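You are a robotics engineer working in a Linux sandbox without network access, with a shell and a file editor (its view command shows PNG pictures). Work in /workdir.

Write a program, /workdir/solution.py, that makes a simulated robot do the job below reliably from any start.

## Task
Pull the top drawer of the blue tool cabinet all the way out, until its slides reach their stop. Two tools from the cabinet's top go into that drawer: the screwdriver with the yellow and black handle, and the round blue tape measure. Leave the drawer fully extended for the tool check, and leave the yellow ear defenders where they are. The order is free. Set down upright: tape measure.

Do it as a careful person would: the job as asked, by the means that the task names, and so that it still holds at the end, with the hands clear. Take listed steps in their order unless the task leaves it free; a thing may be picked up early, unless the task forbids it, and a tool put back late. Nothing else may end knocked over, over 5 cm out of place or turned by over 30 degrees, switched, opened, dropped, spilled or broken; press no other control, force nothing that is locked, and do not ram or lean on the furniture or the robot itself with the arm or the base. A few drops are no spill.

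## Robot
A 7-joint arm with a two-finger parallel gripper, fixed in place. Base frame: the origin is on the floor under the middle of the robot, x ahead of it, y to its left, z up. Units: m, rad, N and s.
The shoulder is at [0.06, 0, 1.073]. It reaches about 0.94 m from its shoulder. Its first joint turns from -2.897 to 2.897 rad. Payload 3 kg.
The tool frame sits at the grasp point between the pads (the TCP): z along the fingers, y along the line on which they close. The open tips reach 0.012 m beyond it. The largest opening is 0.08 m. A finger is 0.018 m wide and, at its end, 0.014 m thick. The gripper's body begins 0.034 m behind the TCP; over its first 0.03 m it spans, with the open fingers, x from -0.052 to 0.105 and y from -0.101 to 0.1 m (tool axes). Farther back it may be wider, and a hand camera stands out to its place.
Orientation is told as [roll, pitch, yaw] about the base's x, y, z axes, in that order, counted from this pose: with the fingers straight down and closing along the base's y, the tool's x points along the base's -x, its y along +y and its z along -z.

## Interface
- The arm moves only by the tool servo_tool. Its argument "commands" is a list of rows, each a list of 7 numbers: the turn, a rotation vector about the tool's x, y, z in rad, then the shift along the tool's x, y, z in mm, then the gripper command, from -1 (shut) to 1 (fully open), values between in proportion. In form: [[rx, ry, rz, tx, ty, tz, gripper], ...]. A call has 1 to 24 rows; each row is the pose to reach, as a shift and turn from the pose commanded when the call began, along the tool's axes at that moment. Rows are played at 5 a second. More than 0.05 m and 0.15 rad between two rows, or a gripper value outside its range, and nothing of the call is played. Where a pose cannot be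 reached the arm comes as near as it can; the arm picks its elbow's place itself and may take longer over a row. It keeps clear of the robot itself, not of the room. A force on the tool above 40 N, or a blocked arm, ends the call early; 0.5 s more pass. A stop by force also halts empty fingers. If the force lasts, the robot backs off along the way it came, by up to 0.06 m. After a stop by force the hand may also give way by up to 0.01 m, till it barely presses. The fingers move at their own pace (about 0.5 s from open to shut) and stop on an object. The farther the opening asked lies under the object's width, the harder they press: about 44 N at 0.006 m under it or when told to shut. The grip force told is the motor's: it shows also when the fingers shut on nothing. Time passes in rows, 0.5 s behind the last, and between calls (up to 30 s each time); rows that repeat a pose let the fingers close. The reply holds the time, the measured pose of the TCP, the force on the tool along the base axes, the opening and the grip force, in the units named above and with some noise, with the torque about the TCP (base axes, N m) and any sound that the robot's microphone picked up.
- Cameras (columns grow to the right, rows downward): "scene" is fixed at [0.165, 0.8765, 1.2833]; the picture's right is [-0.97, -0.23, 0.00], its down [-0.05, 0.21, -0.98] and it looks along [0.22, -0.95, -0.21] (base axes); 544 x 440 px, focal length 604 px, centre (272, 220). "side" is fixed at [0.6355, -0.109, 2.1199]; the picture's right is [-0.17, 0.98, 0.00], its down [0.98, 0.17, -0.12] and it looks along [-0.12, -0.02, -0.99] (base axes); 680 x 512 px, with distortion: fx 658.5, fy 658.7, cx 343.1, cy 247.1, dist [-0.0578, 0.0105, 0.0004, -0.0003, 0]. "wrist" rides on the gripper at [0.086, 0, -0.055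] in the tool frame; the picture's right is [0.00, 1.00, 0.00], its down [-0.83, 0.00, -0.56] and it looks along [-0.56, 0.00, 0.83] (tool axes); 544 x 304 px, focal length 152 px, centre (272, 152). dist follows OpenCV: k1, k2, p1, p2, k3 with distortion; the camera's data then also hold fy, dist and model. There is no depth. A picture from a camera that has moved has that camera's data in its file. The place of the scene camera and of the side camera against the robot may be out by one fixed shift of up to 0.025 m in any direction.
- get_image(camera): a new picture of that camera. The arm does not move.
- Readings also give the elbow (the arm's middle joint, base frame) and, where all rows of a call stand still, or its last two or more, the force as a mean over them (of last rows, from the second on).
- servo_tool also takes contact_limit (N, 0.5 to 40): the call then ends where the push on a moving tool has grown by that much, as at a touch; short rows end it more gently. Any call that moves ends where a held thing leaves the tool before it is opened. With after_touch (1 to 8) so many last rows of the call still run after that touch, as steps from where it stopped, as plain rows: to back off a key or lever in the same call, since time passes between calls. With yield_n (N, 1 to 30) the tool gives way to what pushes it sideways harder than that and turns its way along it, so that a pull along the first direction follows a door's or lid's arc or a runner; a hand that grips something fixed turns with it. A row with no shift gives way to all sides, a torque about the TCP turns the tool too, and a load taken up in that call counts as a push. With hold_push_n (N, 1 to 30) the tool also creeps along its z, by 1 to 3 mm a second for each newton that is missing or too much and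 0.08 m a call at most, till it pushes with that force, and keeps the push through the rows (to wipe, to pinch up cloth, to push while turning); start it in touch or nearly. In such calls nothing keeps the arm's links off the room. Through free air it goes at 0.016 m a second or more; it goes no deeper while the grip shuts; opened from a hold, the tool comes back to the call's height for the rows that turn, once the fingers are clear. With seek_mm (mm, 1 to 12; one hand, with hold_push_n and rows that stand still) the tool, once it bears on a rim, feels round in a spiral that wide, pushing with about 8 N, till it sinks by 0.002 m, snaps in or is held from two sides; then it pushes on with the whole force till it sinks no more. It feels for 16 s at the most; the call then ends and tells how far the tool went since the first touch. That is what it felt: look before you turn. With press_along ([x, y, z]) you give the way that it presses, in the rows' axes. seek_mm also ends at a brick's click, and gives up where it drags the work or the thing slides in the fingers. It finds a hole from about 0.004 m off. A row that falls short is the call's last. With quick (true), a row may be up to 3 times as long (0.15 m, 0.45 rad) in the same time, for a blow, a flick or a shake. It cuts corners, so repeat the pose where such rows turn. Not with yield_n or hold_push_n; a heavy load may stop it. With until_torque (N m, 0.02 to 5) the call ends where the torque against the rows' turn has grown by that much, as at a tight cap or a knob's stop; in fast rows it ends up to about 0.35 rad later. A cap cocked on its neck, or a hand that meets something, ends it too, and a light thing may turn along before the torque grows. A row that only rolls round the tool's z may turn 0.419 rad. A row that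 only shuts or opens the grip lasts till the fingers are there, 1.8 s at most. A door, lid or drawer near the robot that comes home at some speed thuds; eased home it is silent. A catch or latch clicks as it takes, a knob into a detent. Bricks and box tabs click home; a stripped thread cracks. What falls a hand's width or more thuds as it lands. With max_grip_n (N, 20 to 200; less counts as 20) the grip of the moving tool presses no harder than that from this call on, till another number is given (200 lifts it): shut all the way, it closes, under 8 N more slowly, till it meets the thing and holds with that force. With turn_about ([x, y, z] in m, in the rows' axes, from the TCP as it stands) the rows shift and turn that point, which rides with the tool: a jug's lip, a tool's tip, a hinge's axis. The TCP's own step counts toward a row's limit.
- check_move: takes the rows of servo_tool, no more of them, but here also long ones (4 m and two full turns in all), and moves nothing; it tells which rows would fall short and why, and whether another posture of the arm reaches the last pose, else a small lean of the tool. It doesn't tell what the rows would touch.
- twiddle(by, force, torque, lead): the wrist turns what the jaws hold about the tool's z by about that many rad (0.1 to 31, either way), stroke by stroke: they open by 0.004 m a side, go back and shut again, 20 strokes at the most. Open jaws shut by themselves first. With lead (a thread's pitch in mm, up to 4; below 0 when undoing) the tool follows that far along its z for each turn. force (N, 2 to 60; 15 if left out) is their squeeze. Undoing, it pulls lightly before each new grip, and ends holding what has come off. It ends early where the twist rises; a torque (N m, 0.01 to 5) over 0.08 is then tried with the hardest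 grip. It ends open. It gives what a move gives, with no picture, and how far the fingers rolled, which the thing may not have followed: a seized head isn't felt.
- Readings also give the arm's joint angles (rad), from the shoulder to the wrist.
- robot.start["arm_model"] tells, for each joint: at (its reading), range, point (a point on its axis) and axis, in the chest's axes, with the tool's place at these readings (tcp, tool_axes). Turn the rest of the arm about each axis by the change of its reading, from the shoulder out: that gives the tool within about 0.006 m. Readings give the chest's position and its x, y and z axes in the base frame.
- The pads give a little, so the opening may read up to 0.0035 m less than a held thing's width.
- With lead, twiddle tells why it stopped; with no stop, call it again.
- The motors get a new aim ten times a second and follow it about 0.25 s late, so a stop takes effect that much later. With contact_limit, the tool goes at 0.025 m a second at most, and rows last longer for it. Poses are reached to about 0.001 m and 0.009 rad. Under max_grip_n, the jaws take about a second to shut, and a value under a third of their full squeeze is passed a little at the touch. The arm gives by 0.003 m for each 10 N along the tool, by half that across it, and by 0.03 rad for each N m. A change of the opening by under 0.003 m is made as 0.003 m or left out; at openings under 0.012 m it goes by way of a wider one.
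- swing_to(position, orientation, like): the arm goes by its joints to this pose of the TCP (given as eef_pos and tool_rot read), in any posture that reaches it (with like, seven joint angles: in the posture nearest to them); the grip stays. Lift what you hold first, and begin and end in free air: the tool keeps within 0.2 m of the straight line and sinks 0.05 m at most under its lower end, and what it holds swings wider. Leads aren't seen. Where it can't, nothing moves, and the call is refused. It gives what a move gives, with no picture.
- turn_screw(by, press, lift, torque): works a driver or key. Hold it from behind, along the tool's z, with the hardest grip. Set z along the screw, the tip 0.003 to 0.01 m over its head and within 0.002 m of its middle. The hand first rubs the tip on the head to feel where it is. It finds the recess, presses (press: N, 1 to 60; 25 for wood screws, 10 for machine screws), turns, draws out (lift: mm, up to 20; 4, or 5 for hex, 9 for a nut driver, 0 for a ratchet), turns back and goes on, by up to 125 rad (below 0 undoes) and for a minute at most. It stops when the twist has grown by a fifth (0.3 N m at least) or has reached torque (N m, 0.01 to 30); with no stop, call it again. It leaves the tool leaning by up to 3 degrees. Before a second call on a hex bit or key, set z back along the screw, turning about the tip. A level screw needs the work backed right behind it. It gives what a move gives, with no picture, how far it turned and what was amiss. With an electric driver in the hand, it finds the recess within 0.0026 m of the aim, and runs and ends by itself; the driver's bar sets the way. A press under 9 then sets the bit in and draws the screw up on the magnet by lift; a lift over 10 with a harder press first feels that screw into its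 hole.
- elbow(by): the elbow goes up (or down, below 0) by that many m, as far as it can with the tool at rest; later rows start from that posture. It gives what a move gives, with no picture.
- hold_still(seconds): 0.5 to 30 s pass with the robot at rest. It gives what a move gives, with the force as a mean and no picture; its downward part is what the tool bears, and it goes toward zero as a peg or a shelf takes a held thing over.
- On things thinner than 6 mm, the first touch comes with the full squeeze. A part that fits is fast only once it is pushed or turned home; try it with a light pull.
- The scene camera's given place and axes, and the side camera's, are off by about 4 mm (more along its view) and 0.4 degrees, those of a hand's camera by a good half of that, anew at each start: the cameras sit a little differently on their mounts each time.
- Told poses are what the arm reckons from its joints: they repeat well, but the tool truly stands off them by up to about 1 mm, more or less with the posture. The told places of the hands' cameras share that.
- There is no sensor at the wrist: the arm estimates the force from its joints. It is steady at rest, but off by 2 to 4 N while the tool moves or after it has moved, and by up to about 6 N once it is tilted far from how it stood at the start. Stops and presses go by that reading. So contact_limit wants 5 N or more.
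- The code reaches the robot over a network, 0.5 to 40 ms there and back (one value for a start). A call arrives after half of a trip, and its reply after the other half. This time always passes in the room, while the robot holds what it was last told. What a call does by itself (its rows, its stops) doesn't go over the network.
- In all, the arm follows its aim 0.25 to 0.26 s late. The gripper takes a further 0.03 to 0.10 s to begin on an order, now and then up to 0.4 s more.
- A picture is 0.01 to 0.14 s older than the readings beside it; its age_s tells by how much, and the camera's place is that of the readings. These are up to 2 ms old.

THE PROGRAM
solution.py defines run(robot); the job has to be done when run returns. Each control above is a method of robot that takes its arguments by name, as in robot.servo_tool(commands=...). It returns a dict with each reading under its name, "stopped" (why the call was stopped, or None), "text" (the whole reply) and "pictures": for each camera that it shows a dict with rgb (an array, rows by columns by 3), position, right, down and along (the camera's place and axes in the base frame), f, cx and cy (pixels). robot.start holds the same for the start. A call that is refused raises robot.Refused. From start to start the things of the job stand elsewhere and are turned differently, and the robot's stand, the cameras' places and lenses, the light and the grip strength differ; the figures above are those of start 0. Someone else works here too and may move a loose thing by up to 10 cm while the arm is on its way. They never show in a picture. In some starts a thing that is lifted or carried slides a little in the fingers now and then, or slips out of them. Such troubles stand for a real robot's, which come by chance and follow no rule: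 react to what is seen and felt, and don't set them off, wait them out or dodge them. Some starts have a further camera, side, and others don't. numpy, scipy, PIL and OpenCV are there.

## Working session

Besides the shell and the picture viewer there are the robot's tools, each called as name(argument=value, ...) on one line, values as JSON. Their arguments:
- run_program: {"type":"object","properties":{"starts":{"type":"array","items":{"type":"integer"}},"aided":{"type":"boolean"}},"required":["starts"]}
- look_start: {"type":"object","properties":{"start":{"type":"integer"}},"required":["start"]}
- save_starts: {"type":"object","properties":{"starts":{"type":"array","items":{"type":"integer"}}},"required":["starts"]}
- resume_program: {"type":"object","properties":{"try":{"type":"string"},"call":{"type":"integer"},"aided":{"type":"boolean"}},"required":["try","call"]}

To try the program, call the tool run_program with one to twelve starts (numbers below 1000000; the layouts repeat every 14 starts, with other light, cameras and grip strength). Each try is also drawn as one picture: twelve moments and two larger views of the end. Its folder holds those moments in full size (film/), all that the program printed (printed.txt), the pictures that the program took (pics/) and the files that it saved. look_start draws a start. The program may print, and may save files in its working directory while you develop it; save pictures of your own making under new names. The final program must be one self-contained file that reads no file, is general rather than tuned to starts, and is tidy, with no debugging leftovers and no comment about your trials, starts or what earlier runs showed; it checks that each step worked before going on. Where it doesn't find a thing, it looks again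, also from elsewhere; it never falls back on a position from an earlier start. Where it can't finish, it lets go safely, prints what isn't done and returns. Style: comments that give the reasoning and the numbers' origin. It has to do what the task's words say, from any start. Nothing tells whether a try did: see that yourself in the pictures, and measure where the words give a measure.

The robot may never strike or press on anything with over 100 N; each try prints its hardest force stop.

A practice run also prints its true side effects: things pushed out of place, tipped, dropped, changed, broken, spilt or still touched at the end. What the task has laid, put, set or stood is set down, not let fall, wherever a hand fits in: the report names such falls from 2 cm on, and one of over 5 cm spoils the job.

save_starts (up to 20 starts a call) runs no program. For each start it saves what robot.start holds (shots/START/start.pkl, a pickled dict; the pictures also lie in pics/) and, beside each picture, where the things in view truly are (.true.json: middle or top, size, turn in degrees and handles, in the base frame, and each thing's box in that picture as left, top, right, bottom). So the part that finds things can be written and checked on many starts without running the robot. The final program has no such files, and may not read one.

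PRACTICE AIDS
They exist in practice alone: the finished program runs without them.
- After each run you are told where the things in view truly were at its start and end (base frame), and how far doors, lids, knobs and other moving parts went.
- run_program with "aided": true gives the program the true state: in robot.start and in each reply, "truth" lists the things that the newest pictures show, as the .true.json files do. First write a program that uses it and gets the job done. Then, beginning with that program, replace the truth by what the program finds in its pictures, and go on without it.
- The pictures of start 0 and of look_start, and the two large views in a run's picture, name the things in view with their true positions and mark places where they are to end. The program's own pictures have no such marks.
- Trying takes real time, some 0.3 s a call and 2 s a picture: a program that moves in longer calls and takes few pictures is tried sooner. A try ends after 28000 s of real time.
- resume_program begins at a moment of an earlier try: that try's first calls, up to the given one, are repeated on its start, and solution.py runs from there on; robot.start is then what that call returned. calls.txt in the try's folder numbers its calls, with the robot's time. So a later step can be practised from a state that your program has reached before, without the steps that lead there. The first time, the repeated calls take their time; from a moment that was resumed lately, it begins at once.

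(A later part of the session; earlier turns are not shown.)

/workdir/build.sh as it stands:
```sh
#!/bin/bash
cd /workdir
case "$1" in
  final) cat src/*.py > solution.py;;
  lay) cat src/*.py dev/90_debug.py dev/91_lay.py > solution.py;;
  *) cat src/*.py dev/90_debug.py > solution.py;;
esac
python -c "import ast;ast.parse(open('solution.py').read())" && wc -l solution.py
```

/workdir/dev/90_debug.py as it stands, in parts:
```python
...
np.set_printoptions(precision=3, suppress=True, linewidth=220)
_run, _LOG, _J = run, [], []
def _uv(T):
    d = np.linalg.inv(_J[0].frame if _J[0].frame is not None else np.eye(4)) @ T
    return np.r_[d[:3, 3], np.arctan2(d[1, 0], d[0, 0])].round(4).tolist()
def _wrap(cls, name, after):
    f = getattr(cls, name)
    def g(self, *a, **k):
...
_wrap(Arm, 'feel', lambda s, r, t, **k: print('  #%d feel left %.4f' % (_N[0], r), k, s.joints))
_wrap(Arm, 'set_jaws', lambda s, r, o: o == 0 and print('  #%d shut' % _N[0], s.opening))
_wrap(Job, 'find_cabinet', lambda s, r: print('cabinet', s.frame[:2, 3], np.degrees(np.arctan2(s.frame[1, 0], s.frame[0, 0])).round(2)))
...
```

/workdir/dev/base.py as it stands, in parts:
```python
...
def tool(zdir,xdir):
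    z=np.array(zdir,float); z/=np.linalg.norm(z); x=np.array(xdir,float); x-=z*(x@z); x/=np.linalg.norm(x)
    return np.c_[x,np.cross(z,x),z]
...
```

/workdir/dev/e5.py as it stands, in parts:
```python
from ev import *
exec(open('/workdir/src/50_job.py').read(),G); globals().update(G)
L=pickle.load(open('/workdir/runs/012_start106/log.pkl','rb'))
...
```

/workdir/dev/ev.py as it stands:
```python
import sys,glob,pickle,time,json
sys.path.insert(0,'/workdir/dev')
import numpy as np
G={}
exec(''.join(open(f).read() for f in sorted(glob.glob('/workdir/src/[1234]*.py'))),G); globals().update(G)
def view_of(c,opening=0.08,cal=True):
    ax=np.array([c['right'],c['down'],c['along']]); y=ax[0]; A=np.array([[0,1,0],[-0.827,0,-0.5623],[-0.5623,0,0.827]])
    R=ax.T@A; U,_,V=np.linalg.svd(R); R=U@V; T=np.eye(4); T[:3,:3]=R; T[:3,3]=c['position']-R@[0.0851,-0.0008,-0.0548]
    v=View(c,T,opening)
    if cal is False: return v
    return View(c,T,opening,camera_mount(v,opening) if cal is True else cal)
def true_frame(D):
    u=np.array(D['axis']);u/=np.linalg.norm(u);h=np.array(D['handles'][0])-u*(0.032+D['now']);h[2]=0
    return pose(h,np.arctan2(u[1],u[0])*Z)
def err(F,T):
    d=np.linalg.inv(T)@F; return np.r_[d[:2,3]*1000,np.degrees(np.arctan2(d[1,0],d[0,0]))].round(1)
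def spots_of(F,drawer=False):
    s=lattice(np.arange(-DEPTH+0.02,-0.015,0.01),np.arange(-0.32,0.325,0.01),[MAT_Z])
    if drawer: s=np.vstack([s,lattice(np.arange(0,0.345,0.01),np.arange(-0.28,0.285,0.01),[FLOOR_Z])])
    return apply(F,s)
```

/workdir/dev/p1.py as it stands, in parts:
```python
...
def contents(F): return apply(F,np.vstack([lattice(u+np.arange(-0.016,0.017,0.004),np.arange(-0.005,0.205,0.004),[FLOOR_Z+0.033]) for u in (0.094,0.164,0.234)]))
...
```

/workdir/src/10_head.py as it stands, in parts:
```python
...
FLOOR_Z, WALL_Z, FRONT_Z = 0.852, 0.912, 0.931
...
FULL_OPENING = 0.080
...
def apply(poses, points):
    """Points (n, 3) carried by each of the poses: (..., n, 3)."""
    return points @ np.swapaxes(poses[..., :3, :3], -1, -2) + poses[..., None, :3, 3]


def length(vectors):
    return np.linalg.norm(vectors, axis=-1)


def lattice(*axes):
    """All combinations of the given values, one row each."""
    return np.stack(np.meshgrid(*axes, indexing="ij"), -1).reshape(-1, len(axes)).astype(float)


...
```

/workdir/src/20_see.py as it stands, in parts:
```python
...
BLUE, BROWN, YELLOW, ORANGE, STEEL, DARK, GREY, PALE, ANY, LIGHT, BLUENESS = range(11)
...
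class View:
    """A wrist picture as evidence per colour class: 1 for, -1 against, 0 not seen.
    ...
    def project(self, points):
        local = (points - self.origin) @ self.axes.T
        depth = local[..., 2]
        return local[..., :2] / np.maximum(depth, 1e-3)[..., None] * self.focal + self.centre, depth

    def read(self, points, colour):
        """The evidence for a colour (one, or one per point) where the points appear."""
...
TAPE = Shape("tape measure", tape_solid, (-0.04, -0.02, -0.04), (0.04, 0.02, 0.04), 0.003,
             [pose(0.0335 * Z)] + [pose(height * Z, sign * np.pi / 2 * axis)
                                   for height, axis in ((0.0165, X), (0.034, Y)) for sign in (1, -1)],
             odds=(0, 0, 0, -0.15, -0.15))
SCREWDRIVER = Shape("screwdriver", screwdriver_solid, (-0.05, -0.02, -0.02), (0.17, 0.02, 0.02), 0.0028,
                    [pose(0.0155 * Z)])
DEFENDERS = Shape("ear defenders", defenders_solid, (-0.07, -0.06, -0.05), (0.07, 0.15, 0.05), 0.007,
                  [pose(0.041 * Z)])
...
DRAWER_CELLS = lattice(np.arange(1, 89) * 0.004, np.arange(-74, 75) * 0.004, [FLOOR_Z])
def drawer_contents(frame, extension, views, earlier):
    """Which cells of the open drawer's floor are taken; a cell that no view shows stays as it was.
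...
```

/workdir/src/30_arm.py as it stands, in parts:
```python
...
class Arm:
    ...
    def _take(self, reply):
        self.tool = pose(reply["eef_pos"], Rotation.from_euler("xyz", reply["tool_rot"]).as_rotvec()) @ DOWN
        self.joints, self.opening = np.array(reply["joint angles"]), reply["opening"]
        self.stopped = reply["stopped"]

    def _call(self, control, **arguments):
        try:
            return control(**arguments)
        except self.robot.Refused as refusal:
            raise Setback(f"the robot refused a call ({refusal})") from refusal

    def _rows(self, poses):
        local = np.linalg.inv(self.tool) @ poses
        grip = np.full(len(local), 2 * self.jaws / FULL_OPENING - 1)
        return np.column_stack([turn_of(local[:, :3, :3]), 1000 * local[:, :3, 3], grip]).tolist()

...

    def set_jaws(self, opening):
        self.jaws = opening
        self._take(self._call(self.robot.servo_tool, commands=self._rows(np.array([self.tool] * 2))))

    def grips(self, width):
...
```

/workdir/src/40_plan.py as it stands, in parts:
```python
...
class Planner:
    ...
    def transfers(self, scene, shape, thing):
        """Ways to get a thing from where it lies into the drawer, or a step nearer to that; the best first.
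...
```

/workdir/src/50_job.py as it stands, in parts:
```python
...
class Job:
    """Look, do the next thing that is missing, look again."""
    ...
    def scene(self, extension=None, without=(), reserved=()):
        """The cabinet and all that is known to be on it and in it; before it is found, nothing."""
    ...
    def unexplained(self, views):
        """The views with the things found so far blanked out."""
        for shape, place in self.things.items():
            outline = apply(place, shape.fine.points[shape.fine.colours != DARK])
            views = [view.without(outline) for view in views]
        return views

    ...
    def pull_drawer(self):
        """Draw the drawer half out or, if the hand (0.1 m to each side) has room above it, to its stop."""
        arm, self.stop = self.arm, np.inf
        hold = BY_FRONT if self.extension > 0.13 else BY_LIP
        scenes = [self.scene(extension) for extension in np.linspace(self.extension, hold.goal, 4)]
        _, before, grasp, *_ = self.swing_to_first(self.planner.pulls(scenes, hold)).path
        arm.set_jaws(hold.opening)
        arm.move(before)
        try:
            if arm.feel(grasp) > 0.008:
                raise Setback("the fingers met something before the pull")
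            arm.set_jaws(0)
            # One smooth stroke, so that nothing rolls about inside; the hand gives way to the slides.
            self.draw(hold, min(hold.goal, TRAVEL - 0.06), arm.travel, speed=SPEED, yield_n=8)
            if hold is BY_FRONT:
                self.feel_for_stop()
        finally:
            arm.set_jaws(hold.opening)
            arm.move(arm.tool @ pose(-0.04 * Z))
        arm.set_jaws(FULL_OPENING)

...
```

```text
truly, at the end (base frame, m): top tool cabinet drawer middle [0.146, 0.5, 0.872], slid to 0.375 (shut 0.0, open 0.375); flat screwdriver middle [0.248, 0.694, 0.867], turned 31.0 degrees; top tool cabinet drawer inside top [0.236, 0.5, 0.852], turned -90.0 degrees; tape measure middle [0.301, 0.558, 0.886], turned -165.0 degrees; ear defenders middle [0.729, 0.65, 1.001], turned 20.0 degrees
truly, parts that move: top tool cabinet drawer slides from 0 (shut) to 375 (open) mm: 0 at the start, 0 to 375 on the way, 375 at the end; second tool cabinet drawer slides from 0 (shut) to 375 (open) mm: 0 at the start, 0 to 0 on the way, 0 at the end; third tool cabinet drawer slides from 0 (shut) to 375 (open) mm: 0 at the start, 0 to 0 on the way, 0 at the end; fourth tool cabinet drawer slides from 0 (shut) to 375 (open) mm: 0 at the start, 0 to 0 on the way, 0 at the end
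.0 dir [ 0.  0. -1.] at [ 6. -0.  2.] lift 0.04 w 0.032 cost 4.6 tilt 0/0 from [-0.1958, 0.0924, 0.9755, -2.7309] goal [0.1949, -0.1637, 0.8675, -2.6156]
  #91 feel left 0.0008 {} [ 1.07   0.51  -0.49   1.669  0.274  1.033  0.08 ]
  #92 shut 0.0331
  #94 stopped: stopped in row 10: the held thing left the tool; the commanded pose is now the measured one | at [0.5066, 0.4655, 1.017] F [0.2, -0.2, 0.1] open 0.0
Setback: the arm did not get where it was sent (stopped in row 10: the held thing left the tool; the commanded pose is now the measured one); looking again.
  #99 swing [ 1.271 -0.3    0.037  2.199  0.01   1.239  0.517] off 0.04
  #102 swing [ 1.307 -0.265 -0.152  2.161 -0.038  1.243 -0.794] off 0.03
  #105 swing [ 0.759  0.56   0.003  0.789 -0.005  1.792  0.372] off 0.01
  #108 swing [ 0.635  0.599  0.093  0.726 -0.052  1.817 -0.483] off 0.09
    search ['ear  0.48', 'scre -0.16', 'scre 0.82', 'tape 0.50', 'tape 0.00 LYING']
#110 survey ext 0.3750 [0.391 0.498] {'ear defenders': ([0.745, 0.6, 1.001], 17), 'screwdriver': ([0.532, 0.441, 0.975], 20), 'tape measure': ([0.302, 0.56, 0.885], -162)} contents 1579 cpu 58
  #111 swing [ 0.96   0.304 -0.251  1.513  0.075  1.335  0.36 ] off 0.01
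    fit screwdriver 0.73
  #116 approach screwdriver [0.533 0.441 0.975] corr [1.218 0.088 0.   ] 0.9 dir [ 0.  0. -1.] at [6. 0. 2.] lift 0.04 w 0.032 cost 4.6 tilt 0/0 from [-0.1417, 0.0568, 0.9755, -2.7776] goal [0.1951, -0.1646, 0.8675, -2.6155]
  #118 feel left 0.0012 {} [ 0.934  0.408 -0.211  1.763  0.098  0.977  0.325]
  #119 shut 0.0331
  #124 stopped: stopped in row 7: the force on the tool changed by as much as was asked; the commanded pose now lies on the ro | at [0.2016, 0.6667, 0.8694] F [0.6, -2.0, 0.1] open 0.0331
  #124 feel left 0.0249 {'expected': 0.028} [ 1.372  0.644 -0.012  1.672  0.005  0.827  0.834]
  #129 swing [ 1.264 -0.3    0.04   2.197  0.014  1.246  0.513] off 0.04
  #132 swing [ 1.3   -0.267 -0.147  2.162 -0.038  1.246 -0.796] off 0.04
  #135 swing [ 0.761  0.555 -0.003  0.798  0.003  1.787  0.372] off 0.01
  #138 swing [ 0.639  0.595  0.082  0.731 -0.051  1.815 -0.485] off 0.08
    search ['ear  0.50', 'scre 0.73', 'scre 0.14', 'tape 0.49', 'tape 0.00']
#140 survey ext 0.3750 [0.391 0.497] {'ear defenders': ([0.744, 0.601, 1.001], 21), 'screwdriver': ([0.196, 0.662, 0.867], 29), 'tape measure': ([0.302, 0.559, 0.885], -163)} contents 1647 cpu 72
Done: the drawer is out at its stop, with the screwdriver and the upright tape measure in it.

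start 133: the program ran to its end; ended at 316 s after 165 calls; force stops 0; side effects: none; picture: runs/021_start133/film.png
truly, at the start (base frame, m): top tool cabinet drawer middle [0.671, 0.35, 0.872], slid to 0.0 (shut 0.0, open 0.375); flat screwdriver middle [0.85, 0.174, 0.975], turned -2.0 degrees; tape measure middle [0.699, 0.269, 0.993], turned 101.0 degrees
truly, at the end (base frame, m): top tool cabinet drawer middle [0.296, 0.35, 0.872], slid to 0.375 (shut 0.0, open 0.375); flat screwdriver middle [0.387, 0.516, 0.867], turned 16.0 degrees; top tool cabinet drawer inside top [0.386, 0.35, 0.852], turned -90.0 degrees; tape measure middle [0.467, 0.411, 0.886], turned 0.0 degrees; ear defenders middle [0.801, 0.5, 1.001], turned 20.0 degrees
truly, parts that move: top tool cabinet drawer slides from 0 (shut) to 375 (open) mm: 0 at the start, 0 to 375 on the way, 375 at the end; second tool cabinet drawer slides from 0 (shut) to 375 (open) mm: 0 at the start, 0 to 0 on the way, 0 at the end; third tool cabinet drawer slides from 0 (shut) to 375 (open) mm: 0 at the start, 0 to 0 on the way, 0 at the end; fourth tool cabinet drawer slides from 0 (shut) to 375 (open) mm: 0 at the start, 0 to 0 on the way, 0 at the end
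([0.791, 0.175, 0.975], -3), 'tape measure': ([0.468, 0.411, 0.885], 1)} contents 1948 cpu 58
  #111 swing [ 0.199  0.654  0.059  0.962 -0.037  1.531 -2.85 ] off 0.06
    fit screwdriver 0.76
  #116 approach screwdriver [0.791 0.176 0.975] corr [0.312 0.312 0.   ] 0.0 dir [ 0.  0. -1.] at [6. 0. 2.] lift 0.04 w 0.032 cost 5.4 tilt 0/0 from [-0.2484, 0.1747, 0.9755, 3.0938] goal [0.2551, -0.1196, 0.8675, -2.8807]
  #118 feel left 0.0009 {} [ 0.215  0.778  0.03   1.148 -0.021  1.211 -2.857]
  #119 shut 0.0
Setback: the screwdriver is not between the jaws; looking again.
  #124 swing [ 0.087 -0.618  0.665  2.332  0.379  1.333  0.171] off 0.01
  #127 swing [ 0.271 -0.456  0.375  2.304  0.173  1.269 -1.011] off 0.01
  #130 swing [ 0.347  0.258  0.305  1.267 -0.075  1.627  0.639] off 0.06
  #133 swing [ 0.054  0.433  0.311  1.012 -0.126  1.717 -0.86 ] off 0.01
    search ['ear  0.46', 'scre -0.14', 'scre 0.72', 'tape 0.55', 'tape -0.00 LYING']
#135 survey ext 0.3745 [0.542 0.35 ] {'ear defenders': ([0.817, 0.448, 1.001], 17), 'screwdriver': ([0.767, 0.273, 0.975], -18), 'tape measure': ([0.468, 0.411, 0.885], 1)} contents 2222 cpu 72
  #136 swing [ 0.335  0.691  0.051  0.899 -0.03   1.555  0.686] off 0.05
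    fit screwdriver 0.72
  #141 approach screwdriver [0.767 0.274 0.975] corr [0.313 0.312 0.   ] 0.0 dir [ 0.  0. -1.] at [6. 0. 2.] lift 0.04 w 0.032 cost 5.2 tilt 0/0 from [-0.2251, 0.0764, 0.9755, 2.8259] goal [0.21, -0.1497, 0.8675, -2.8809]
  #143 feel left 0.0003 {} [0.363 0.812 0.002 1.087 0.    1.248 0.677]
  #144 shut 0.0329
  #149 stopped: stopped in row 7: the force on the tool changed by as much as was asked; the commanded pose now lies on the ro | at [0.3371, 0.5003, 0.8692] F [-1.3, 0.6, 1.2] open 0.0329
  #149 feel left 0.0247 {'expected': 0.028} [ 0.775  0.386  0.288  2.138 -0.171  0.642  0.92 ]
  #154 swing [ 0.707 -0.468  0.168  2.34   0.077  1.265  0.443] off 0.01
  #157 swing [ 0.864 -0.429 -0.134  2.311 -0.056  1.253 -0.813] off 0.05
  #160 swing [ 0.737  0.25  -0.176  1.272  0.047  1.623  0.571] off 0.07
  #163 swing [ 0.304  0.412 -0.065  1.03   0.024  1.703 -0.93 ] off 0.06
    search ['ear  0.46', 'scre 0.76', 'scre 0.00', 'tape 0.53', 'tape 0.01 LYING']
#165 survey ext 0.3745 [0.542 0.35 ] {'ear defenders': ([0.818, 0.448, 1.001], 18), 'screwdriver': ([0.33, 0.499, 0.867], 14), 'tape measure': ([0.468, 0.411, 0.885], 1)} contents 2164 cpu 87
Done: the drawer is out at its stop, with the screwdriver and the upright tape measure in it.

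start 134: the program ran to its end; ended at 227 s after 113 calls; force stops 0; side effects: none; picture: runs/021_start134/film.png
truly, at the start (base frame, m): top tool cabinet drawer middle [0.671, 0.35, 0.872], slid to 0.0 (shut 0.0, open 0.375); flat screwdriver middle [0.574, 0.16, 0.975], turned 90.0 degrees; tape measure middle [0.681, 0.178, 0.993], turned -147.0 degrees
truly, at the end (base frame, m): top tool cabinet drawer middle [0.296, 0.35, 0.872], slid to 0.375 (shut 0.0, open 0.375); flat screwdriver middle [0.346, 0.523, 0.867], turned 180.0 degrees; top tool cabinet drawer inside top [0.386, 0.35, 0.852], turned -90.0 degrees; tape measure middle [0.271, 0.427, 0.886], turned -15.0 degrees; ear defenders middle [0.724, 0.5, 1.001], turned 20.0 degrees
truly, parts that move: top tool cabinet drawer slides from 0 (shut) to 375 (open) mm: 0 at the start, 0 to 375 on the way, 375 at the end; second tool cabinet drawer slides from 0 (shut) to 375 (open) mm: 0 at the start, 0 to 0 on the way, 0 at the end; third tool cabinet drawer slides from 0 (shut) to 375 (open) mm: 0 at the start, 0 to 0 on the way, 0 at the end; fourth tool cabinet drawer slides from 0 (shut) to 375 (open) mm: 0 at the start, 0 to 0 on the way, 0 at the end
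21  0.   ] -5.4 dir [-0.131  0.    -0.991] at [1.305 0.    9.914] lift 0.04 w 0.032 cost 6.9 tilt 8/8 from [-0.1405, 0.1749, 0.9935, 0.5052] goal [0.2702, -0.0743, 0.8855, 2.883]
  #61 feel left 0.0009 {} [ 0.424  0.295 -0.168  1.894  0.106  0.834 -0.307]
  #62 shut 0.0324
  #67 stopped: stopped in row 7: the force on the tool changed by as much as was asked; the commanded pose now lies on the ro | at [0.2732, 0.4261, 0.8952] F [-3.4, 2.0, -3.4] open 0.0322
  #67 feel left 0.0248 {'expected': 0.028} [ 0.833  0.105  0.248  2.454  0.171  0.623 -1.943]
  #72 swing [ 0.099 -0.613  0.66   2.332  0.368  1.332  0.18 ] off 0.00
  #75 swing [ 0.283 -0.456  0.37   2.306  0.168  1.265 -1.002] off 0.02
  #78 swing [ 0.346  0.257  0.311  1.269 -0.082  1.628  0.644] off 0.07
  #81 swing [ 0.047  0.417  0.312  1.04  -0.122  1.7   -0.86 ] off 0.01
    search ['ear  0.52', 'scre -0.13', 'scre 0.74', 'tape 0.43', 'tape 0.07']
#83 survey ext 0.3735 [0.541 0.349] {'ear defenders': ([0.74, 0.449, 1.001], 23), 'screwdriver': ([0.575, 0.098, 0.975], 90), 'tape measure': ([0.273, 0.425, 0.885], -14)} contents 1796 cpu 44
  #84 swing [ 0.131  0.113  0.049  1.696  0.037  1.567 -1.396] off 0.05
    fit screwdriver 0.75
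  #89 approach screwdriver [0.576 0.1   0.975] corr [0.672 1.86  0.   ] -0.4 dir [-0.     0.238 -0.971] at [ 6.    -1.902  7.771] lift 0.04 w 0.032 cost 11.3 tilt 14/0 from [-0.0354, 0.2498, 0.9755, -1.5758] goal [0.1351, -0.165, 0.8675, 0.0028]
  #91 feel left 0.0002 {} [ 0.131  0.171  0.058  2.047  0.04   1.159 -1.395]
  #92 shut 0.0334
  #97 stopped: stopped in row 7: the force on the tool changed by as much as was asked; the commanded pose now lies on the ro | at [0.4007, 0.515, 0.8771] F [-1.4, -0.2, 0.1] open 0.0336
  #97 feel left 0.0266 {'expected': 0.028} [ 0.618  0.496  0.384  1.957 -0.264  0.735 -1.984]
  #102 swing [ 0.103 -0.611  0.654  2.33   0.372  1.332  0.18 ] off 0.00
  #105 swing [ 0.288 -0.456  0.365  2.307  0.168  1.267 -1.005] off 0.03
  #108 swing [ 0.337  0.253  0.314  1.276 -0.075  1.623  0.639] off 0.07
  #111 swing [ 0.045  0.417  0.318  1.04  -0.129  1.7   -0.859] off 0.02
    search ['ear  0.52', 'scre 0.78', 'scre -0.03', 'tape 0.43', 'tape -0.12 LYING']
#113 survey ext 0.3735 [0.541 0.349] {'ear defenders': ([0.74, 0.45, 1.001], 23), 'screwdriver': ([0.409, 0.521, 0.867], -177), 'tape measure': ([0.273, 0.425, 0.885], -13)} contents 1704 cpu 58
Done: the drawer is out at its stop, with the screwdriver and the upright tape measure in it.

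start 135: the program ran to its end; ended at 478 s after 245 calls; force stops 0; side effects: none; picture: runs/021_start135/film.png
truly, at the start (base frame, m): top tool cabinet drawer middle [0.671, 0.4, 0.872], slid to 0.0 (shut 0.0, open 0.375); flat screwdriver middle [0.65, 0.334, 0.975], turned 78.0 degrees; tape measure middle [0.851, 0.098, 0.993], turned 164.0 degrees
truly, at the end (base frame, m): top tool cabinet drawer middle [0.296, 0.4, 0.872], slid to 0.375 (shut 0.0, open 0.375); flat screwdriver middle [0.347, 0.566, 0.867], turned 179.0 degrees; top tool cabinet drawer inside top [0.386, 0.4, 0.852], turned -90.0 degrees; tape measure middle [0.482, 0.431, 0.886], turned -180.0 degrees
truly, parts that move: top tool cabinet drawer slides from 0 (shut) to 375 (open) mm: 0 at the start, 0 to 375 on the way, 375 at the end; second tool cabinet drawer slides from 0 (shut) to 375 (open) mm: 0 at the start, 0 to 0 on the way, 0 at the end; third tool cabinet drawer slides from 0 (shut) to 375 (open) mm: 0 at the start, 0 to 0 on the way, 0 at the end; fourth tool cabinet drawer slides from 0 (shut) to 375 (open) mm: 0 at the start, 0 to 0 on the way, 0 at the end
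0. -1.] at [6. 0. 2.] lift 0.04 w 0.032 cost 1.5 tilt 0/0 from [0.1319, -0.174, 0.8675, -0.0221] goal [0.135, -0.12, 0.8675, -0.2605]
  #198 feel left 0.0009 {} [ 0.834  0.621  0.222  1.733 -0.175  0.805  1.157]
  #199 shut 0.0329
  #201 stopped: stopped in row 4: the held thing left the tool; the commanded pose is now the measured one | at [0.3996, 0.5226, 0.9092] F [-0.9, 1.6, 0.3] open 0.0
Setback: the arm did not get where it was sent (stopped in row 4: the held thing left the tool; the commanded pose is now the measured one); looking again.
  #206 swing [ 0.923 -0.34   0.045  2.236  0.012  1.243  0.567] off 0.05
  #209 swing [ 0.991 -0.319 -0.175  2.211 -0.052  1.248 -0.731] off 0.01
  #212 swing [ 0.829  0.379 -0.239  1.087  0.089  1.681  0.616] off 0.05
  #215 swing [ 0.326  0.492  0.014  0.899 -0.009  1.752 -0.84 ] off 0.01
    search ['ear  0.35', 'scre 0.80', 'scre 0.04', 'tape 0.45', 'tape -0.10']
#217 survey ext 0.3735 [0.54 0.4 ] {'ear defenders': ([0.935, 0.499, 1.001], 17), 'screwdriver': ([0.41, 0.555, 0.867], 177), 'tape measure': ([0.482, 0.432, 0.885], -175)} contents 1727 cpu 125
  #218 swing [ 1.025  0.243  0.044  1.602 -0.134  1.243  1.159] off 0.04
    fit screwdriver 0.69
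  #223 approach screwdriver [0.408 0.555 0.867] corr [-2.476  0.936  0.   ] -2.7 dir [-0.131  0.    -0.991] at [6.653 0.    4.957] lift 0.04 w 0.032 cost 1.8 tilt 8/8 from [0.1325, -0.1547, 0.8675, -0.1002] goal [0.135, -0.165, 0.8675, 0.0014]
  #225 feel left 0.0009 {} [ 1.045  0.541 -0.005  1.859 -0.178  0.696  1.276]
  #226 shut 0.0325
  #229 stopped: stopped in row 9: the force on the tool changed by as much as was asked; the commanded pose now lies on the ro | at [0.3993, 0.5654, 0.872] F [-1.9, -0.5, 0.1] open 0.0325
  #229 feel left 0.0245 {'expected': 0.028} [ 1.033  0.557  0.016  1.836 -0.194  0.695  1.194]
  #234 swing [ 1.122 -0.346 -0.131  2.239 -0.045  1.243  0.616] off 0.05
  #237 swing [ 1.185 -0.335 -0.344  2.208 -0.117  1.251 -0.675] off 0.06
  #240 swing [ 0.848  0.379 -0.265  1.091  0.098  1.679  0.613] off 0.02
  #243 swing [ 0.342  0.49  -0.016  0.902  0.009  1.749 -0.845] off 0.02
    search ['ear  0.38', 'scre 0.81', 'scre 0.03', 'tape 0.44', 'tape -0.16']
#245 survey ext 0.3735 [0.54 0.4 ] {'ear defenders': ([0.934, 0.498, 1.001], 16), 'screwdriver': ([0.409, 0.564, 0.867], -179), 'tape measure': ([0.482, 0.433, 0.885], -172)} contents 1850 cpu 141
Done: the drawer is out at its stop, with the screwdriver and the upright tape measure in it.

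start 136: the program ran to its end; ended at 274 s after 144 calls; force stops 0; side effects: none; picture: runs/021_start136/film.png
truly, at the start (base frame, m): top tool cabinet drawer middle [0.671, 0.35, 0.872], slid to 0.0 (shut 0.0, open 0.375); flat screwdriver middle [0.697, 0.315, 0.975], turned 15.0 degrees; tape measure middle [0.871, 0.214, 0.993], turned 126.0 degrees
truly, at the end (base frame, m): top tool cabinet drawer middle [0.296, 0.35, 0.872], slid to 0.3749 (shut 0.0, open 0.375); flat screwdriver middle [0.389, 0.516, 0.867], turned 2.0 degrees; top tool cabinet drawer inside top [0.386, 0.35, 0.852], turned -90.0 degrees; tape measure middle [0.436, 0.409, 0.886], turned 165.0 degrees; ear defenders middle [0.724, 0.5, 1.001], turned 20.0 degrees
truly, parts that move: top tool cabinet drawer slides from 0 (shut) to 375 (open) mm: 0 at the start, 0 to 375 on the way, 374.9 at the end; second tool cabinet drawer slides from 0 (shut) to 375 (open) mm: 0 at the start, 0 to 0 on the way, 0 at the end; third tool cabinet drawer slides from 0 (shut) to 375 (open) mm: 0 at the start, 0 to 0 on the way, 0 at the end; fourth tool cabinet drawer slides from 0 (shut) to 375 (open) mm: 0 at the start, 0 to 0 on the way, 0 at the end
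4, 0.9755, -2.8904] goal [0.1951, -0.1499, 0.8675, 2.8789]
  #97 stopped: stopped in row 13: the force on the tool changed by as much as was asked; the commanded pose now lies on the r | at [0.646, 0.3008, 0.9971] F [-0.5, -2.5, 3.1] open 0.051
  #98 stopped: stopped in row 2: the force on the tool changed by as much as was asked; the commanded pose now lies on the ro | at [0.6464, 0.3011, 0.997] F [-0.6, -2.5, 2.5] open 0.051
  #98 feel left 0.0195 {} [ 0.284  0.412  0.218  1.709 -0.101  1.033  0.281]
Setback: the fingers met something beside the screwdriver; looking again.
  #103 swing [ 0.457 -0.511  0.377  2.346  0.185  1.279  0.344] off 0.01
  #106 swing [ 0.522 -0.429  0.162  2.311  0.07   1.257 -0.922] off 0.01
  #109 swing [ 0.511  0.248  0.101  1.272 -0.026  1.627  0.611] off 0.10
  #112 swing [ 0.248  0.407  0.016  1.035 -0.003  1.703 -0.916] off 0.02
    search ['ear  0.47', 'scre -0.13', 'scre 0.82', 'tape 0.42', 'tape -0.17']
#114 survey ext 0.3735 [0.541 0.349] {'ear defenders': ([0.739, 0.45, 1.001], 22), 'screwdriver': ([0.62, 0.251, 0.975], 14), 'tape measure': ([0.438, 0.409, 0.885], 169)} contents 1716 cpu 63
  #115 swing [ 0.609  0.187 -0.208  1.674  0.038  1.281  0.152] off 0.02
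    fit screwdriver 0.74
  #120 approach screwdriver [0.622 0.252 0.975] corr [1.875 0.625 0.   ] 0.0 dir [ 0.  0. -1.] at [6. 0. 2.] lift 0.04 w 0.032 cost 5.5 tilt 0/0 from [-0.081, 0.098, 0.9755, -2.8977] goal [0.21, -0.1647, 0.8675, 3.1412]
  #122 feel left 0.0007 {} [ 0.585  0.319 -0.18   1.897  0.068  0.93   0.131]
  #123 shut 0.0328
  #128 stopped: stopped in row 7: the force on the tool changed by as much as was asked; the commanded pose now lies on the ro | at [0.3369, 0.514, 0.8692] F [-1.7, -1.6, 3.3] open 0.0328
  #128 feel left 0.0247 {'expected': 0.028} [ 1.023  0.398  0.056  2.096 -0.045  0.648  1.114]
  #133 swing [ 1.051 -0.475 -0.129  2.351 -0.059  1.26   0.559] off 0.05
  #136 swing [ 1.169 -0.461 -0.391  2.306 -0.176  1.272 -0.705] off 0.01
  #139 swing [ 1.028  0.274 -0.538  1.274  0.141  1.63   0.517] off 0.02
  #142 swing [ 0.49   0.419 -0.342  1.04   0.14   1.703 -0.984] off 0.05
    search ['ear  0.46', 'scre 0.79', 'scre 0.01', 'tape 0.42', 'tape -0.18']
#144 survey ext 0.3735 [0.541 0.349] {'ear defenders': ([0.739, 0.45, 1.001], 22), 'screwdriver': ([0.33, 0.513, 0.867], 0), 'tape measure': ([0.439, 0.409, 0.885], 168)} contents 1971 cpu 77
Done: the drawer is out at its stop, with the screwdriver and the upright tape measure in it.

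start 137: the program ran to its end; ended at 214 s after 112 calls; force stops 0; side effects: none; picture: runs/021_start137/film.png
truly, at the start (base frame, m): top tool cabinet drawer middle [0.722, 0.126, 0.872], slid to 0.0 (shut 0.0, open 0.375); flat screwdriver middle [0.671, 0.142, 0.975], turned -148.0 degrees; tape measure middle [0.745, -0.183, 0.993], turned 93.0 degrees
truly, at the end (base frame, m): top tool cabinet drawer middle [0.457, 0.392, 0.872], slid to 0.375 (shut 0.0, open 0.375); flat screwdriver middle [0.557, 0.404, 0.867], turned -60.0 degrees; top tool cabinet drawer inside top [0.52, 0.328, 0.852], turned -135.0 degrees; tape measure middle [0.695, 0.368, 0.886], turned 135.0 degrees; ear defenders middle [0.924, 0.136, 1.001], turned -25.0 degrees
truly, parts that move: top tool cabinet drawer slides from 0 (shut) to 375 (open) mm: 0 at the start, 0 to 375 on the way, 375 at the end; second tool cabinet drawer slides from 0 (shut) to 375 (open) mm: 0 at the start, 0 to 0 on the way, 0 at the end; third tool cabinet drawer slides from 0 (shut) to 375 (open) mm: 0 at the start, 0 to 0 on the way, 0 at the end; fourth tool cabinet drawer slides from 0 (shut) to 375 (open) mm: 0 at the start, 0 to 0 on the way, 0 at the end
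3] corr [-1.888 -2.452  0.   ] -6.7 dir [-0.259  0.    -0.966] at [2.588 0.    9.659] lift 0.06 w 0.032 cost 6.9 tilt 15/15 from [-0.3671, 0.2025, 0.9935, -0.6788] goal [0.0598, -0.1482, 0.8855, 0.005]
  #61 feel left 0.0005 {} [ 0.265  0.585 -0.585  1.559  0.073  0.991  1.203]
  #62 shut 0.0321
  #67 stopped: stopped in row 7: the force on the tool changed by as much as was asked; the commanded pose now lies on the ro | at [0.6925, 0.3695, 0.8953] F [-1.5, 0.0, -0.5] open 0.032
  #67 feel left 0.0251 {'expected': 0.028} [ 0.796  0.756 -0.281  1.468 -0.087  0.885  1.433]
  #72 swing [ 0.855 -0.155 -0.131  2.047 -0.021  1.25   0.733] off 0.06
  #75 swing [ 0.747 -0.169 -0.18   2.061 -0.031  1.248 -0.6  ] off 0.01
  #78 swing [ 0.326  0.504 -0.337  0.906  0.166  1.758  0.456] off 0.01
  #81 swing [ 0.206  0.456 -0.25   0.97   0.106  1.726 -0.398] off 0.07
    search ['ear  0.50', 'scre -0.14', 'scre 0.82', 'tape 0.33', 'tape 0.00']
#83 survey ext 0.3745 [0.63  0.219] {'ear defenders': ([0.9, 0.091, 1.001], -25), 'screwdriver': ([0.723, 0.174, 0.975], -149), 'tape measure': ([0.697, 0.368, 0.885], 136)} contents 1631 cpu 40
  #84 swing [ 0.663  0.452 -0.541  1.353  0.232  1.401 -0.419] off 0.04
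    fit screwdriver 0.70
  #89 approach screwdriver [0.722 0.173 0.975] corr [-0.986 -1.482  0.   ] -0.9 dir [ 0.  0. -1.] at [6. 0. 2.] lift 0.04 w 0.032 cost 3.1 tilt 0/0 from [-0.0979, -0.0334, 0.9755, 1.3229] goal [0.2402, -0.0908, 0.8675, 2.884]
  #91 feel left 0.0006 {} [ 0.653  0.534 -0.48   1.628  0.269  1.047 -0.435]
  #92 shut 0.0327
  #96 stopped: stopped in row 7: the force on the tool changed by as much as was asked; the commanded pose now lies on the ro | at [0.5287, 0.4475, 0.8733] F [-0.5, -0.4, 3.1] open 0.0317
  #96 feel left 0.0288 {'expected': 0.028} [ 0.902  0.553 -0.154  1.827  0.12   0.771 -1.408]
  #101 swing [ 0.71  -0.162  0.     2.058  0.002  1.25   0.709] off 0.00
  #104 swing [ 0.705 -0.178 -0.143  2.072 -0.023  1.244 -0.607] off 0.05
  #107 swing [ 0.318  0.487 -0.319  0.93   0.154  1.745  0.449] off 0.01
  #110 swing [ 0.192  0.447 -0.236  0.986  0.103  1.717 -0.401] off 0.08
    search ['ear  0.51', 'scre 0.82', 'scre -0.05', 'tape 0.32', 'tape 0.00']
#112 survey ext 0.3745 [0.63  0.219] {'ear defenders': ([0.901, 0.091, 1.001], -25), 'screwdriver': ([0.527, 0.457, 0.867], -63), 'tape measure': ([0.698, 0.368, 0.885], 137)} contents 1809 cpu 53
Done: the drawer is out at its stop, with the screwdriver and the upright tape measure in it.
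```

```bash
cd /workdir && grep -n -B6 -A8 "40 N\|above" runs/021_start128/printed.txt | grep -v swing | cut -c1-250 | head -30; sed -n 15,30p runs/021_start128/printed.txt | cut -c1-220; for s in 129 131 135; do echo "== $s"; grep "Setback\|approach\|left the tool; the commanded pose is now the measured one |\|refused" runs/021_start$s/printed.txt | grep -v "Setback: the arm did not" | cut -c1-270; done
```

```text
12-  #19 drawn to 0.1791 [ 0.412  0.412  0.173  2.389 -1.792  1.567  1.218] 0.024
15-#29 survey ext 0.1765 [ 0.631 -0.134] {'ear defenders': ([0.904, -0.204, 1.001], -23), 'screwdriver': ([0.675, -0.52, 0.975], 63), 'tape measure': ([0.677, -0.18, 0.993], -29)} contents 13112 cpu 10
17-  #34 feel left 0.0006 {} [ 0.349  0.173 -0.194  2.274  0.051  0.698 -0.672]
18:  #35 stopped: stopped in row 1: the force on the tool passed its limit at 40 N (the readings are from after the stop); the c | at [0.5851, 0.0828, 0.9229] F [2.1, -2.9, 0.6] open 0.0499
19-  #35 shut 0.0499
20-  #36 stopped: stopped in row 2: the held thing left the tool; the commanded pose is now the measured one | at [0.5841, 0.0836, 0.9229] F [-2.6, 1.5, 2.0] open 0.0499
21-  #36 drawn to 0.1778 [ 0.351  0.168 -0.194  2.279  0.049  0.698 -0.665] 0.0499
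22-  #38 stopped: stopped in row 15: the force on the tool changed by as much as was asked; the commanded pose now lies on the r | at [0.444, 0.2234, 0.9229] F [2.4, -2.4, -1.7] open 0.0499
23-  #38 feel left 0.0193 {'limit': 12, 'expected': 0.021} [ 0.536 -0.058 -0.009  2.574  0.002  0.618 -0.26 ]
24-  #38 drawn to 0.3757 [ 0.536 -0.058 -0.009  2.574  0.002  0.618 -0.26 ] 0.0499
#29 survey ext 0.1765 [ 0.631 -0.134] {'ear defenders': ([0.904, -0.204, 1.001], -23), 'screwdriver': ([0.675, -0.52, 0.975], 63), 'tape measure': ([0.677, -0.18, 0.993], -29)} contents 13112 cpu 10
  #30 swing [ 0.375 -0.087 -0.215  2.007 -0.019  1.22  -0.614] off 0.01
  #34 feel left 0.0006 {} [ 0.349  0.173 -0.194  2.274  0.051  0.698 -0.672]
  #35 stopped: stopped in row 1: the force on the tool passed its limit at 40 N (the readings are from after the stop); the c | at [0.5851, 0.0828, 0.9229] F [2.1, -2.9, 0.6] open 0.0499
  #35 shut 0.0499
  #36 stopped: stopped in row 2: the held thing left the tool; the commanded pose is now the measured one | at [0.5841, 0.0836, 0.9229] F [-2.6, 1.5, 2.0] open 0.0499
  #36 drawn to 0.1778 [ 0.351  0.168 -0.194  2.279  0.049  0.698 -0.665] 0.0499
  #38 stopped: stopped in row 15: the force on the tool changed by as much as was asked; the commanded pose now lies on the r | at [0.444, 0.2234, 0.9229] F [2.4, -2.4, -1.7] open 0.0499
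  #38 feel left 0.0193 {'limit': 12, 'expected': 0.021} [ 0.536 -0.058 -0.009  2.574  0.002  0.618 -0.26 ]
  #38 drawn to 0.3757 [ 0.536 -0.058 -0.009  2.574  0.002  0.618 -0.26 ] 0.0499
  #43 swing [ 0.101 -0.475 -0.023  2.354 -0.01   1.262  0.876] off 0.03
  #46 swing [ 0.321 -0.559 -0.372  2.382 -0.199  1.297 -0.332] off 0.01
  #49 swing [ 0.147  0.239 -0.49   1.314  0.112  1.614  0.459] off 0.05
  #52 swing [-0.087  0.232 -0.501  1.325  0.115  1.613 -0.571] off 0.04
    search ['ear  0.61', 'scre -0.14', 'scre 0.71', 'tape -0.38', 'tape 0.53']
#54 survey ext 0.3750 [ 0.631 -0.134] {'ear defenders': ([0.904, -0.204, 1.001], -23), 'screwdriver': ([0.675, -0.52, 0.975], 63), 'tape measure': ([0.677, -0.18, 0.993], -28)} contents 1897 cpu 23
== 129
  #59 approach tape measure [0.624 0.168 0.993] corr [ 0.945 -0.007  0.   ] 0.4 dir [-0.131  0.    -0.991] at [ 1.305 -0.     9.914] lift 0.04 w 0.032 cost 5.7 tilt 8/8 from [-0.1317, 0.1394, 0.9935, 1.6602] goal [0.0601, -0.105, 0.8855, 0.0013]
  #63 stopped: stopped in row 3: the held thing left the tool; the commanded pose is now the measured one | at [0.6239, 0.1679, 1.0429] F [0.0, -1.3, 0.3] open 0.0
  #85 approach tape measure [0.622 0.163 0.993] corr [ 1.203 -0.586  0.   ] -2.7 dir [-0.131  0.    -0.991] at [1.305 0.    9.914] lift 0.04 w 0.032 cost 8.5 tilt 8/8 from [-0.1342, 0.1452, 0.9935, 1.6424] goal [0.3001, 0.0301, 0.8855, -3.1403]
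  #115 approach screwdriver [0.863 0.065 0.975] corr [-0.284 -0.969  0.   ] 1.3 dir [-0.131  0.    -0.991] at [20.653  0.     4.957] lift 0.04 w 0.032 cost 4.5 tilt 8/8 from [-0.374, 0.0439, 0.9755, 1.5801] goal [0.195, -0.1199, 0.8675, 2.6195]
== 131
  #10 refused the robot refused a call (it found no way there; nothing moved)
  #46 refused the robot refused a call (it found no way there; nothing moved)
  #61 approach tape measure [0.606 0.228 0.993] corr [0.293 1.868 0.   ] -0.9 dir [-0.131  0.    -0.991] at [ 1.305 -0.     9.914] lift 0.04 w 0.032 cost 7.4 tilt 8/8 from [-0.0651, 0.0725, 0.9935, 1.8976] goal [0.1352, -0.24, 0.8855, 1.5752]
  #65 stopped: stopped in row 3: the held thing left the tool; the commanded pose is now the measured one | at [0.6068, 0.2269, 1.0438] F [-0.6, -1.0, -0.8] open 0.0
  #70 refused the robot refused a call (it found no way there; nothing moved)
  #71 refused the robot refused a call (it found no way there; nothing moved)
  #75 refused the robot refused a call (it found no way there; nothing moved)
  #90 approach tape measure [0.608 0.228 0.993] corr [2.091 0.904 0.   ] -4.5 dir [-0.131  0.    -0.991] at [1.305 0.    9.914] lift 0.04 w 0.032 cost 6.6 tilt 8/8 from [-0.0677, 0.0725, 0.9935, 1.8658] goal [0.2852, -0.0598, 0.8855, -3.1377]
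  #105 refused the robot refused a call (it found no way there; nothing moved)
  #120 approach screwdriver [0.724 0.027 0.975] corr [2.563 0.812 0.   ] -1.3 dir [ 0.  0. -1.] at [ 6. -0.  5.] lift 0.04 w 0.032 cost 4.6 tilt 0/0 from [-0.1846, 0.2726, 0.9755, -2.6828] goal [0.135, -0.1502, 0.8675, 0.0036]
  #136 refused the robot refused a call (it found no way there; nothing moved)
== 135
  #59 approach tape measure [0.851 0.099 0.993] corr [ 2.193 -0.293  0.   ] -0.4 dir [-0.259  0.    -0.966] at [2.588 0.    9.659] lift 0.06 w 0.032 cost 10.1 tilt 15/15 from [-0.3118, 0.3013, 0.9935, -0.2549] goal [0.2699, -0.0438, 0.8855, 0.0029]
  #63 stopped: stopped in row 4: the held thing left the tool; the commanded pose is now the measured one | at [0.8425, 0.0995, 1.0638] F [0.5, 0.2, 0.6] open 0.0
  #84 approach tape measure [0.848 0.101 0.993] corr [1.909 0.145 0.   ] -2.2 dir [-0.383 -0.    -0.924] at [3.827 0.    9.239] lift 0.06 w 0.032 cost 10.0 tilt 23/23 from [-0.3091, 0.2998, 0.9935, -0.2488] goal [0.2699, -0.0586, 0.8855, -2.8765]
  #89 stopped: stopped in row 1: the held thing left the tool; the commanded pose is now the measured one | at [0.8441, 0.1017, 1.0634] F [-0.6, 0.3, -0.6] open 0.0
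  #93 refused the robot refused a call (it found no way there; nothing moved)
  #111 approach tape measure [0.845 0.106 0.993] corr [ 1.284 -2.26   0.   ] -5.4 dir [-0.259  0.    -0.966] at [2.588 0.    9.659] lift 0.06 w 0.032 cost 8.3 tilt 15/15 from [-0.3051, 0.2936, 0.9935, -0.1869] goal [0.0599, -0.0295, 0.8855, 0.0027]
  #141 approach screwdriver [0.637 0.276 0.975] corr [1.875 2.188 0.   ] -0.0 dir [ 0.  0. -1.] at [6. 0. 2.] lift 0.04 w 0.032 cost 4.8 tilt 0/0 from [-0.097, 0.1239, 0.9755, -1.7901] goal [0.165, -0.1352, 0.8675, -0.7839]
  #145 stopped: stopped in row 3: the held thing left the tool; the commanded pose is now the measured one | at [0.6381, 0.2817, 1.0177] F [0.0, 1.6, 0.6] open 0.0
  #167 approach screwdriver [0.642 0.273 0.975] corr [3.079 1.571 0.   ] 0.4 dir [ 0.  0. -1.] at [6. 0. 2.] lift 0.04 w 0.032 cost 4.6 tilt 0/0 from [-0.1011, 0.1271, 0.9755, -1.7516] goal [0.1351, -0.1801, 0.8675, 0.001]
  #174 stopped: stopped in row 8: the held thing left the tool; the commanded pose is now the measured one | at [0.4009, 0.5808, 0.902] F [0.0, 1.5, 0.2] open 0.0
  #196 approach screwdriver [0.409 0.574 0.867] corr [-2.188  0.281  0.   ] -2.7 dir [ 0.  0. -1.] at [6. 0. 2.] lift 0.04 w 0.032 cost 1.5 tilt 0/0 from [0.1319, -0.174, 0.8675, -0.0221] goal [0.135, -0.12, 0.8675, -0.2605]
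  #201 stopped: stopped in row 4: the held thing left the tool; the commanded pose is now the measured one | at [0.3996, 0.5226, 0.9092] F [-0.9, 1.6, 0.3] open 0.0
  #223 approach screwdriver [0.408 0.555 0.867] corr [-2.476  0.936  0.   ] -2.7 dir [-0.131  0.    -0.991] at [6.653 0.    4.957] lift 0.04 w 0.032 cost 1.8 tilt 8/8 from [0.1325, -0.1547, 0.8675, -0.1002] goal [0.135, -0.165, 0.8675, 0.0014]
```

```bash
cd /workdir && python - <<'EOF'
def sub(path, old, new):
    s=open(path).read(); assert s.count(old)==1, (path, old, s.count(old)); open(path,'w').write(s.replace(old,new))
sub('src/30_arm.py','''    def set_jaws(self, opening):
        self.jaws = opening
        self._take(self._call(self.robot.servo_tool, commands=self._rows(np.array([self.tool] * 2))))
''','''    def set_jaws(self, *openings):
        """Drive the jaws through the openings in turn."""
        rows = []
        for self.jaws in (*openings, openings[-1]):
            rows += self._rows(self.tool[None])
        self._take(self._call(self.robot.servo_tool, commands=rows))
''')
sub('src/50_job.py','''            arm.set_jaws(0)
            # One smooth''','''            # The drawer is heavy: the jaws close in small steps, so that the first to arrive does not strike it.
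            arm.set_jaws(*(hold.width + np.arange(0.012, -0.004, -0.003)), 0)
            # One smooth''')
sub('src/30_arm.py','''        rows = []
        for self.jaws in (*openings, openings[-1]):
            rows += self._rows(self.tool[None])
        self._take(self._call(self.robot.servo_tool, commands=rows))
''','''        self.jaws = openings[-1]
        rows = [[0.0] * 6 + [float(2 * opening / FULL_OPENING - 1)] for opening in (*openings, self.jaws)]
        self._take(self._call(self.robot.servo_tool, commands=rows))
''')
d='dev/90_debug.py'
sub(d,'''lambda s, r, o: o == 0 and''','''lambda s, r, *o: o[-1] == 0 and''')
sub(d,'''_run, _LOG, _J = run, [], []
''','''_run, _LOG, _J = run, [], []
_print, _F = print, open('dbg.txt', 'w')
def print(*a, **k):
    _print(*a, file=_F, flush=True)
    if str(a[0]).startswith(('Done', 'Not done', 'Stopped')): _print(*a)
''')
sub('dev/log.sh','printed.txt','dbg.txt')
EOF
./build.sh; cat > dev/e6.py <<'EOF'
from ev import *
exec(open('/workdir/src/50_job.py').read(),G); globals().update(G)
L=pickle.load(open('/workdir/runs/012_start106/log.pkl','rb')); print(len(L))
S=pickle.load(open('/workdir/shots/8/start.pkl','rb'))
class R: start=S
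for fix in (0,1):
    J=Job(R); J.extension=0.375; J.stop=0.375
    for k in (4,9,14,19,23):
        l=L[k+4]; J.frame=l['frame']; J.things={s:l['things'][s.name] for s in (DEFENDERS,SCREWDRIVER,TAPE)}
        vs=[View(l['picture'],l['tool'],l['opening'],l['mount']) for l in L[k:k+2]]
        if fix:
            for shape, place in J.things.items():
                under = apply(np.linalg.inv(J.frame) @ place, shape.coarse.points)[:, None, :2]
                J.contents &= length(DRAWER_CELLS[:, :2] - under).min(0) > 0.016
        J.contents=drawer_contents(J.frame,0.375,J.unexplained(vs),J.contents)
        print(k,J.contents.sum(),end=' ')
        if k>=19: print('plans',len(J.planner.transfers(J.scene(without=[SCREWDRIVER]),SCREWDRIVER,J.things[SCREWDRIVER])),end='; ')
    print()
    m=cv2.resize(J.contents.reshape(88,-1).astype(np.uint8)*255,(596,352),interpolation=cv2.INTER_NEAREST)
    p=apply(np.linalg.inv(J.frame)@J.things[SCREWDRIVER],SCREWDRIVER.fine.points); m[(p[:,0]*1000-2).astype(int),(p[:,1]*1000+298).astype(int)]=128
    ms=[m] if not fix else ms+[m]
cv2.imwrite('/workdir/pics/z.png',np.hstack(ms))
EOF
cd dev && python e6.py
```

```text
1373 solution.py
35
4 1932 9 1860 14 2034 19 2048 plans 0; 23 2168 plans 0; 
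4 1932 9 1860 14 2034 19 2021 plans 0; 23 2137 plans 0; 
```

View /workdir/pics/z.png

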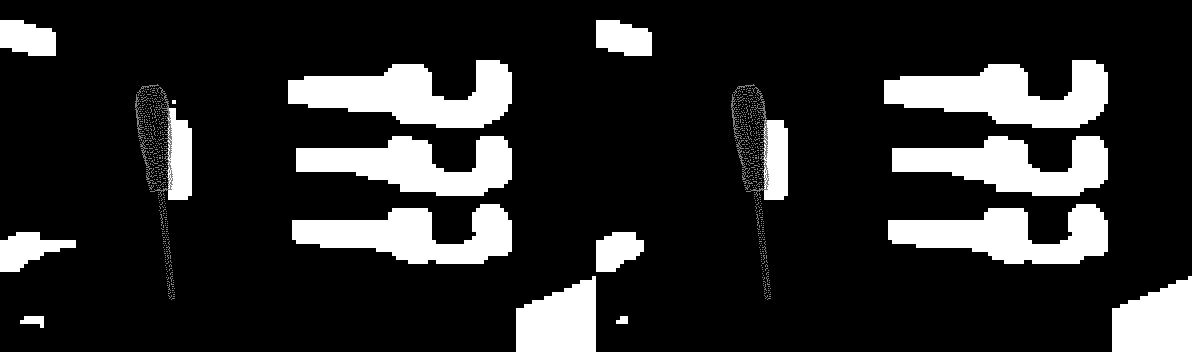

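```bash
cd /workdir/dev && cat > e7.py <<'EOF'
from ev import *
exec(open('/workdir/src/50_job.py').read(),G); globals().update(G)
L=pickle.load(open('/workdir/runs/012_start106/log.pkl','rb'))
S=pickle.load(open('/workdir/shots/8/start.pkl','rb'))
class R: start=S
J=Job(R); k=23; l=L[k+4]; J.frame=F=l['frame']; J.things={s:l['things'][s.name] for s in (DEFENDERS,SCREWDRIVER,TAPE)}
vs=J.unexplained([View(l['picture'],l['tool'],l['opening'],l['mount']) for l in L[k:k+2]])
g=apply(F,lattice(np.arange(4,356)*0.001,np.arange(-296,300)*0.001,[FLOOR_Z+0.005])); rows=[]
for l,v in zip(L[k:k+2],vs):
    px=v.project(g)[0].reshape(352,596,2).astype(np.float32)
    a=cv2.remap((255*(l['picture']['rgb']/255.)**0.6).astype(np.uint8),px[...,0],px[...,1],cv2.INTER_LINEAR)
    e=np.stack([np.maximum(v.read(g,YELLOW),v.read(g,ORANGE)),v.read(g,STEEL),v.read(g,BLUE)],-1).reshape(352,596,3)
    rows.append(np.hstack([a,((e+1)*127).astype(np.uint8)]))
cv2.imwrite('/workdir/pics/z.png',np.vstack(rows)[...,::-1])
EOF
python e7.py
```

```text
(no output)
```

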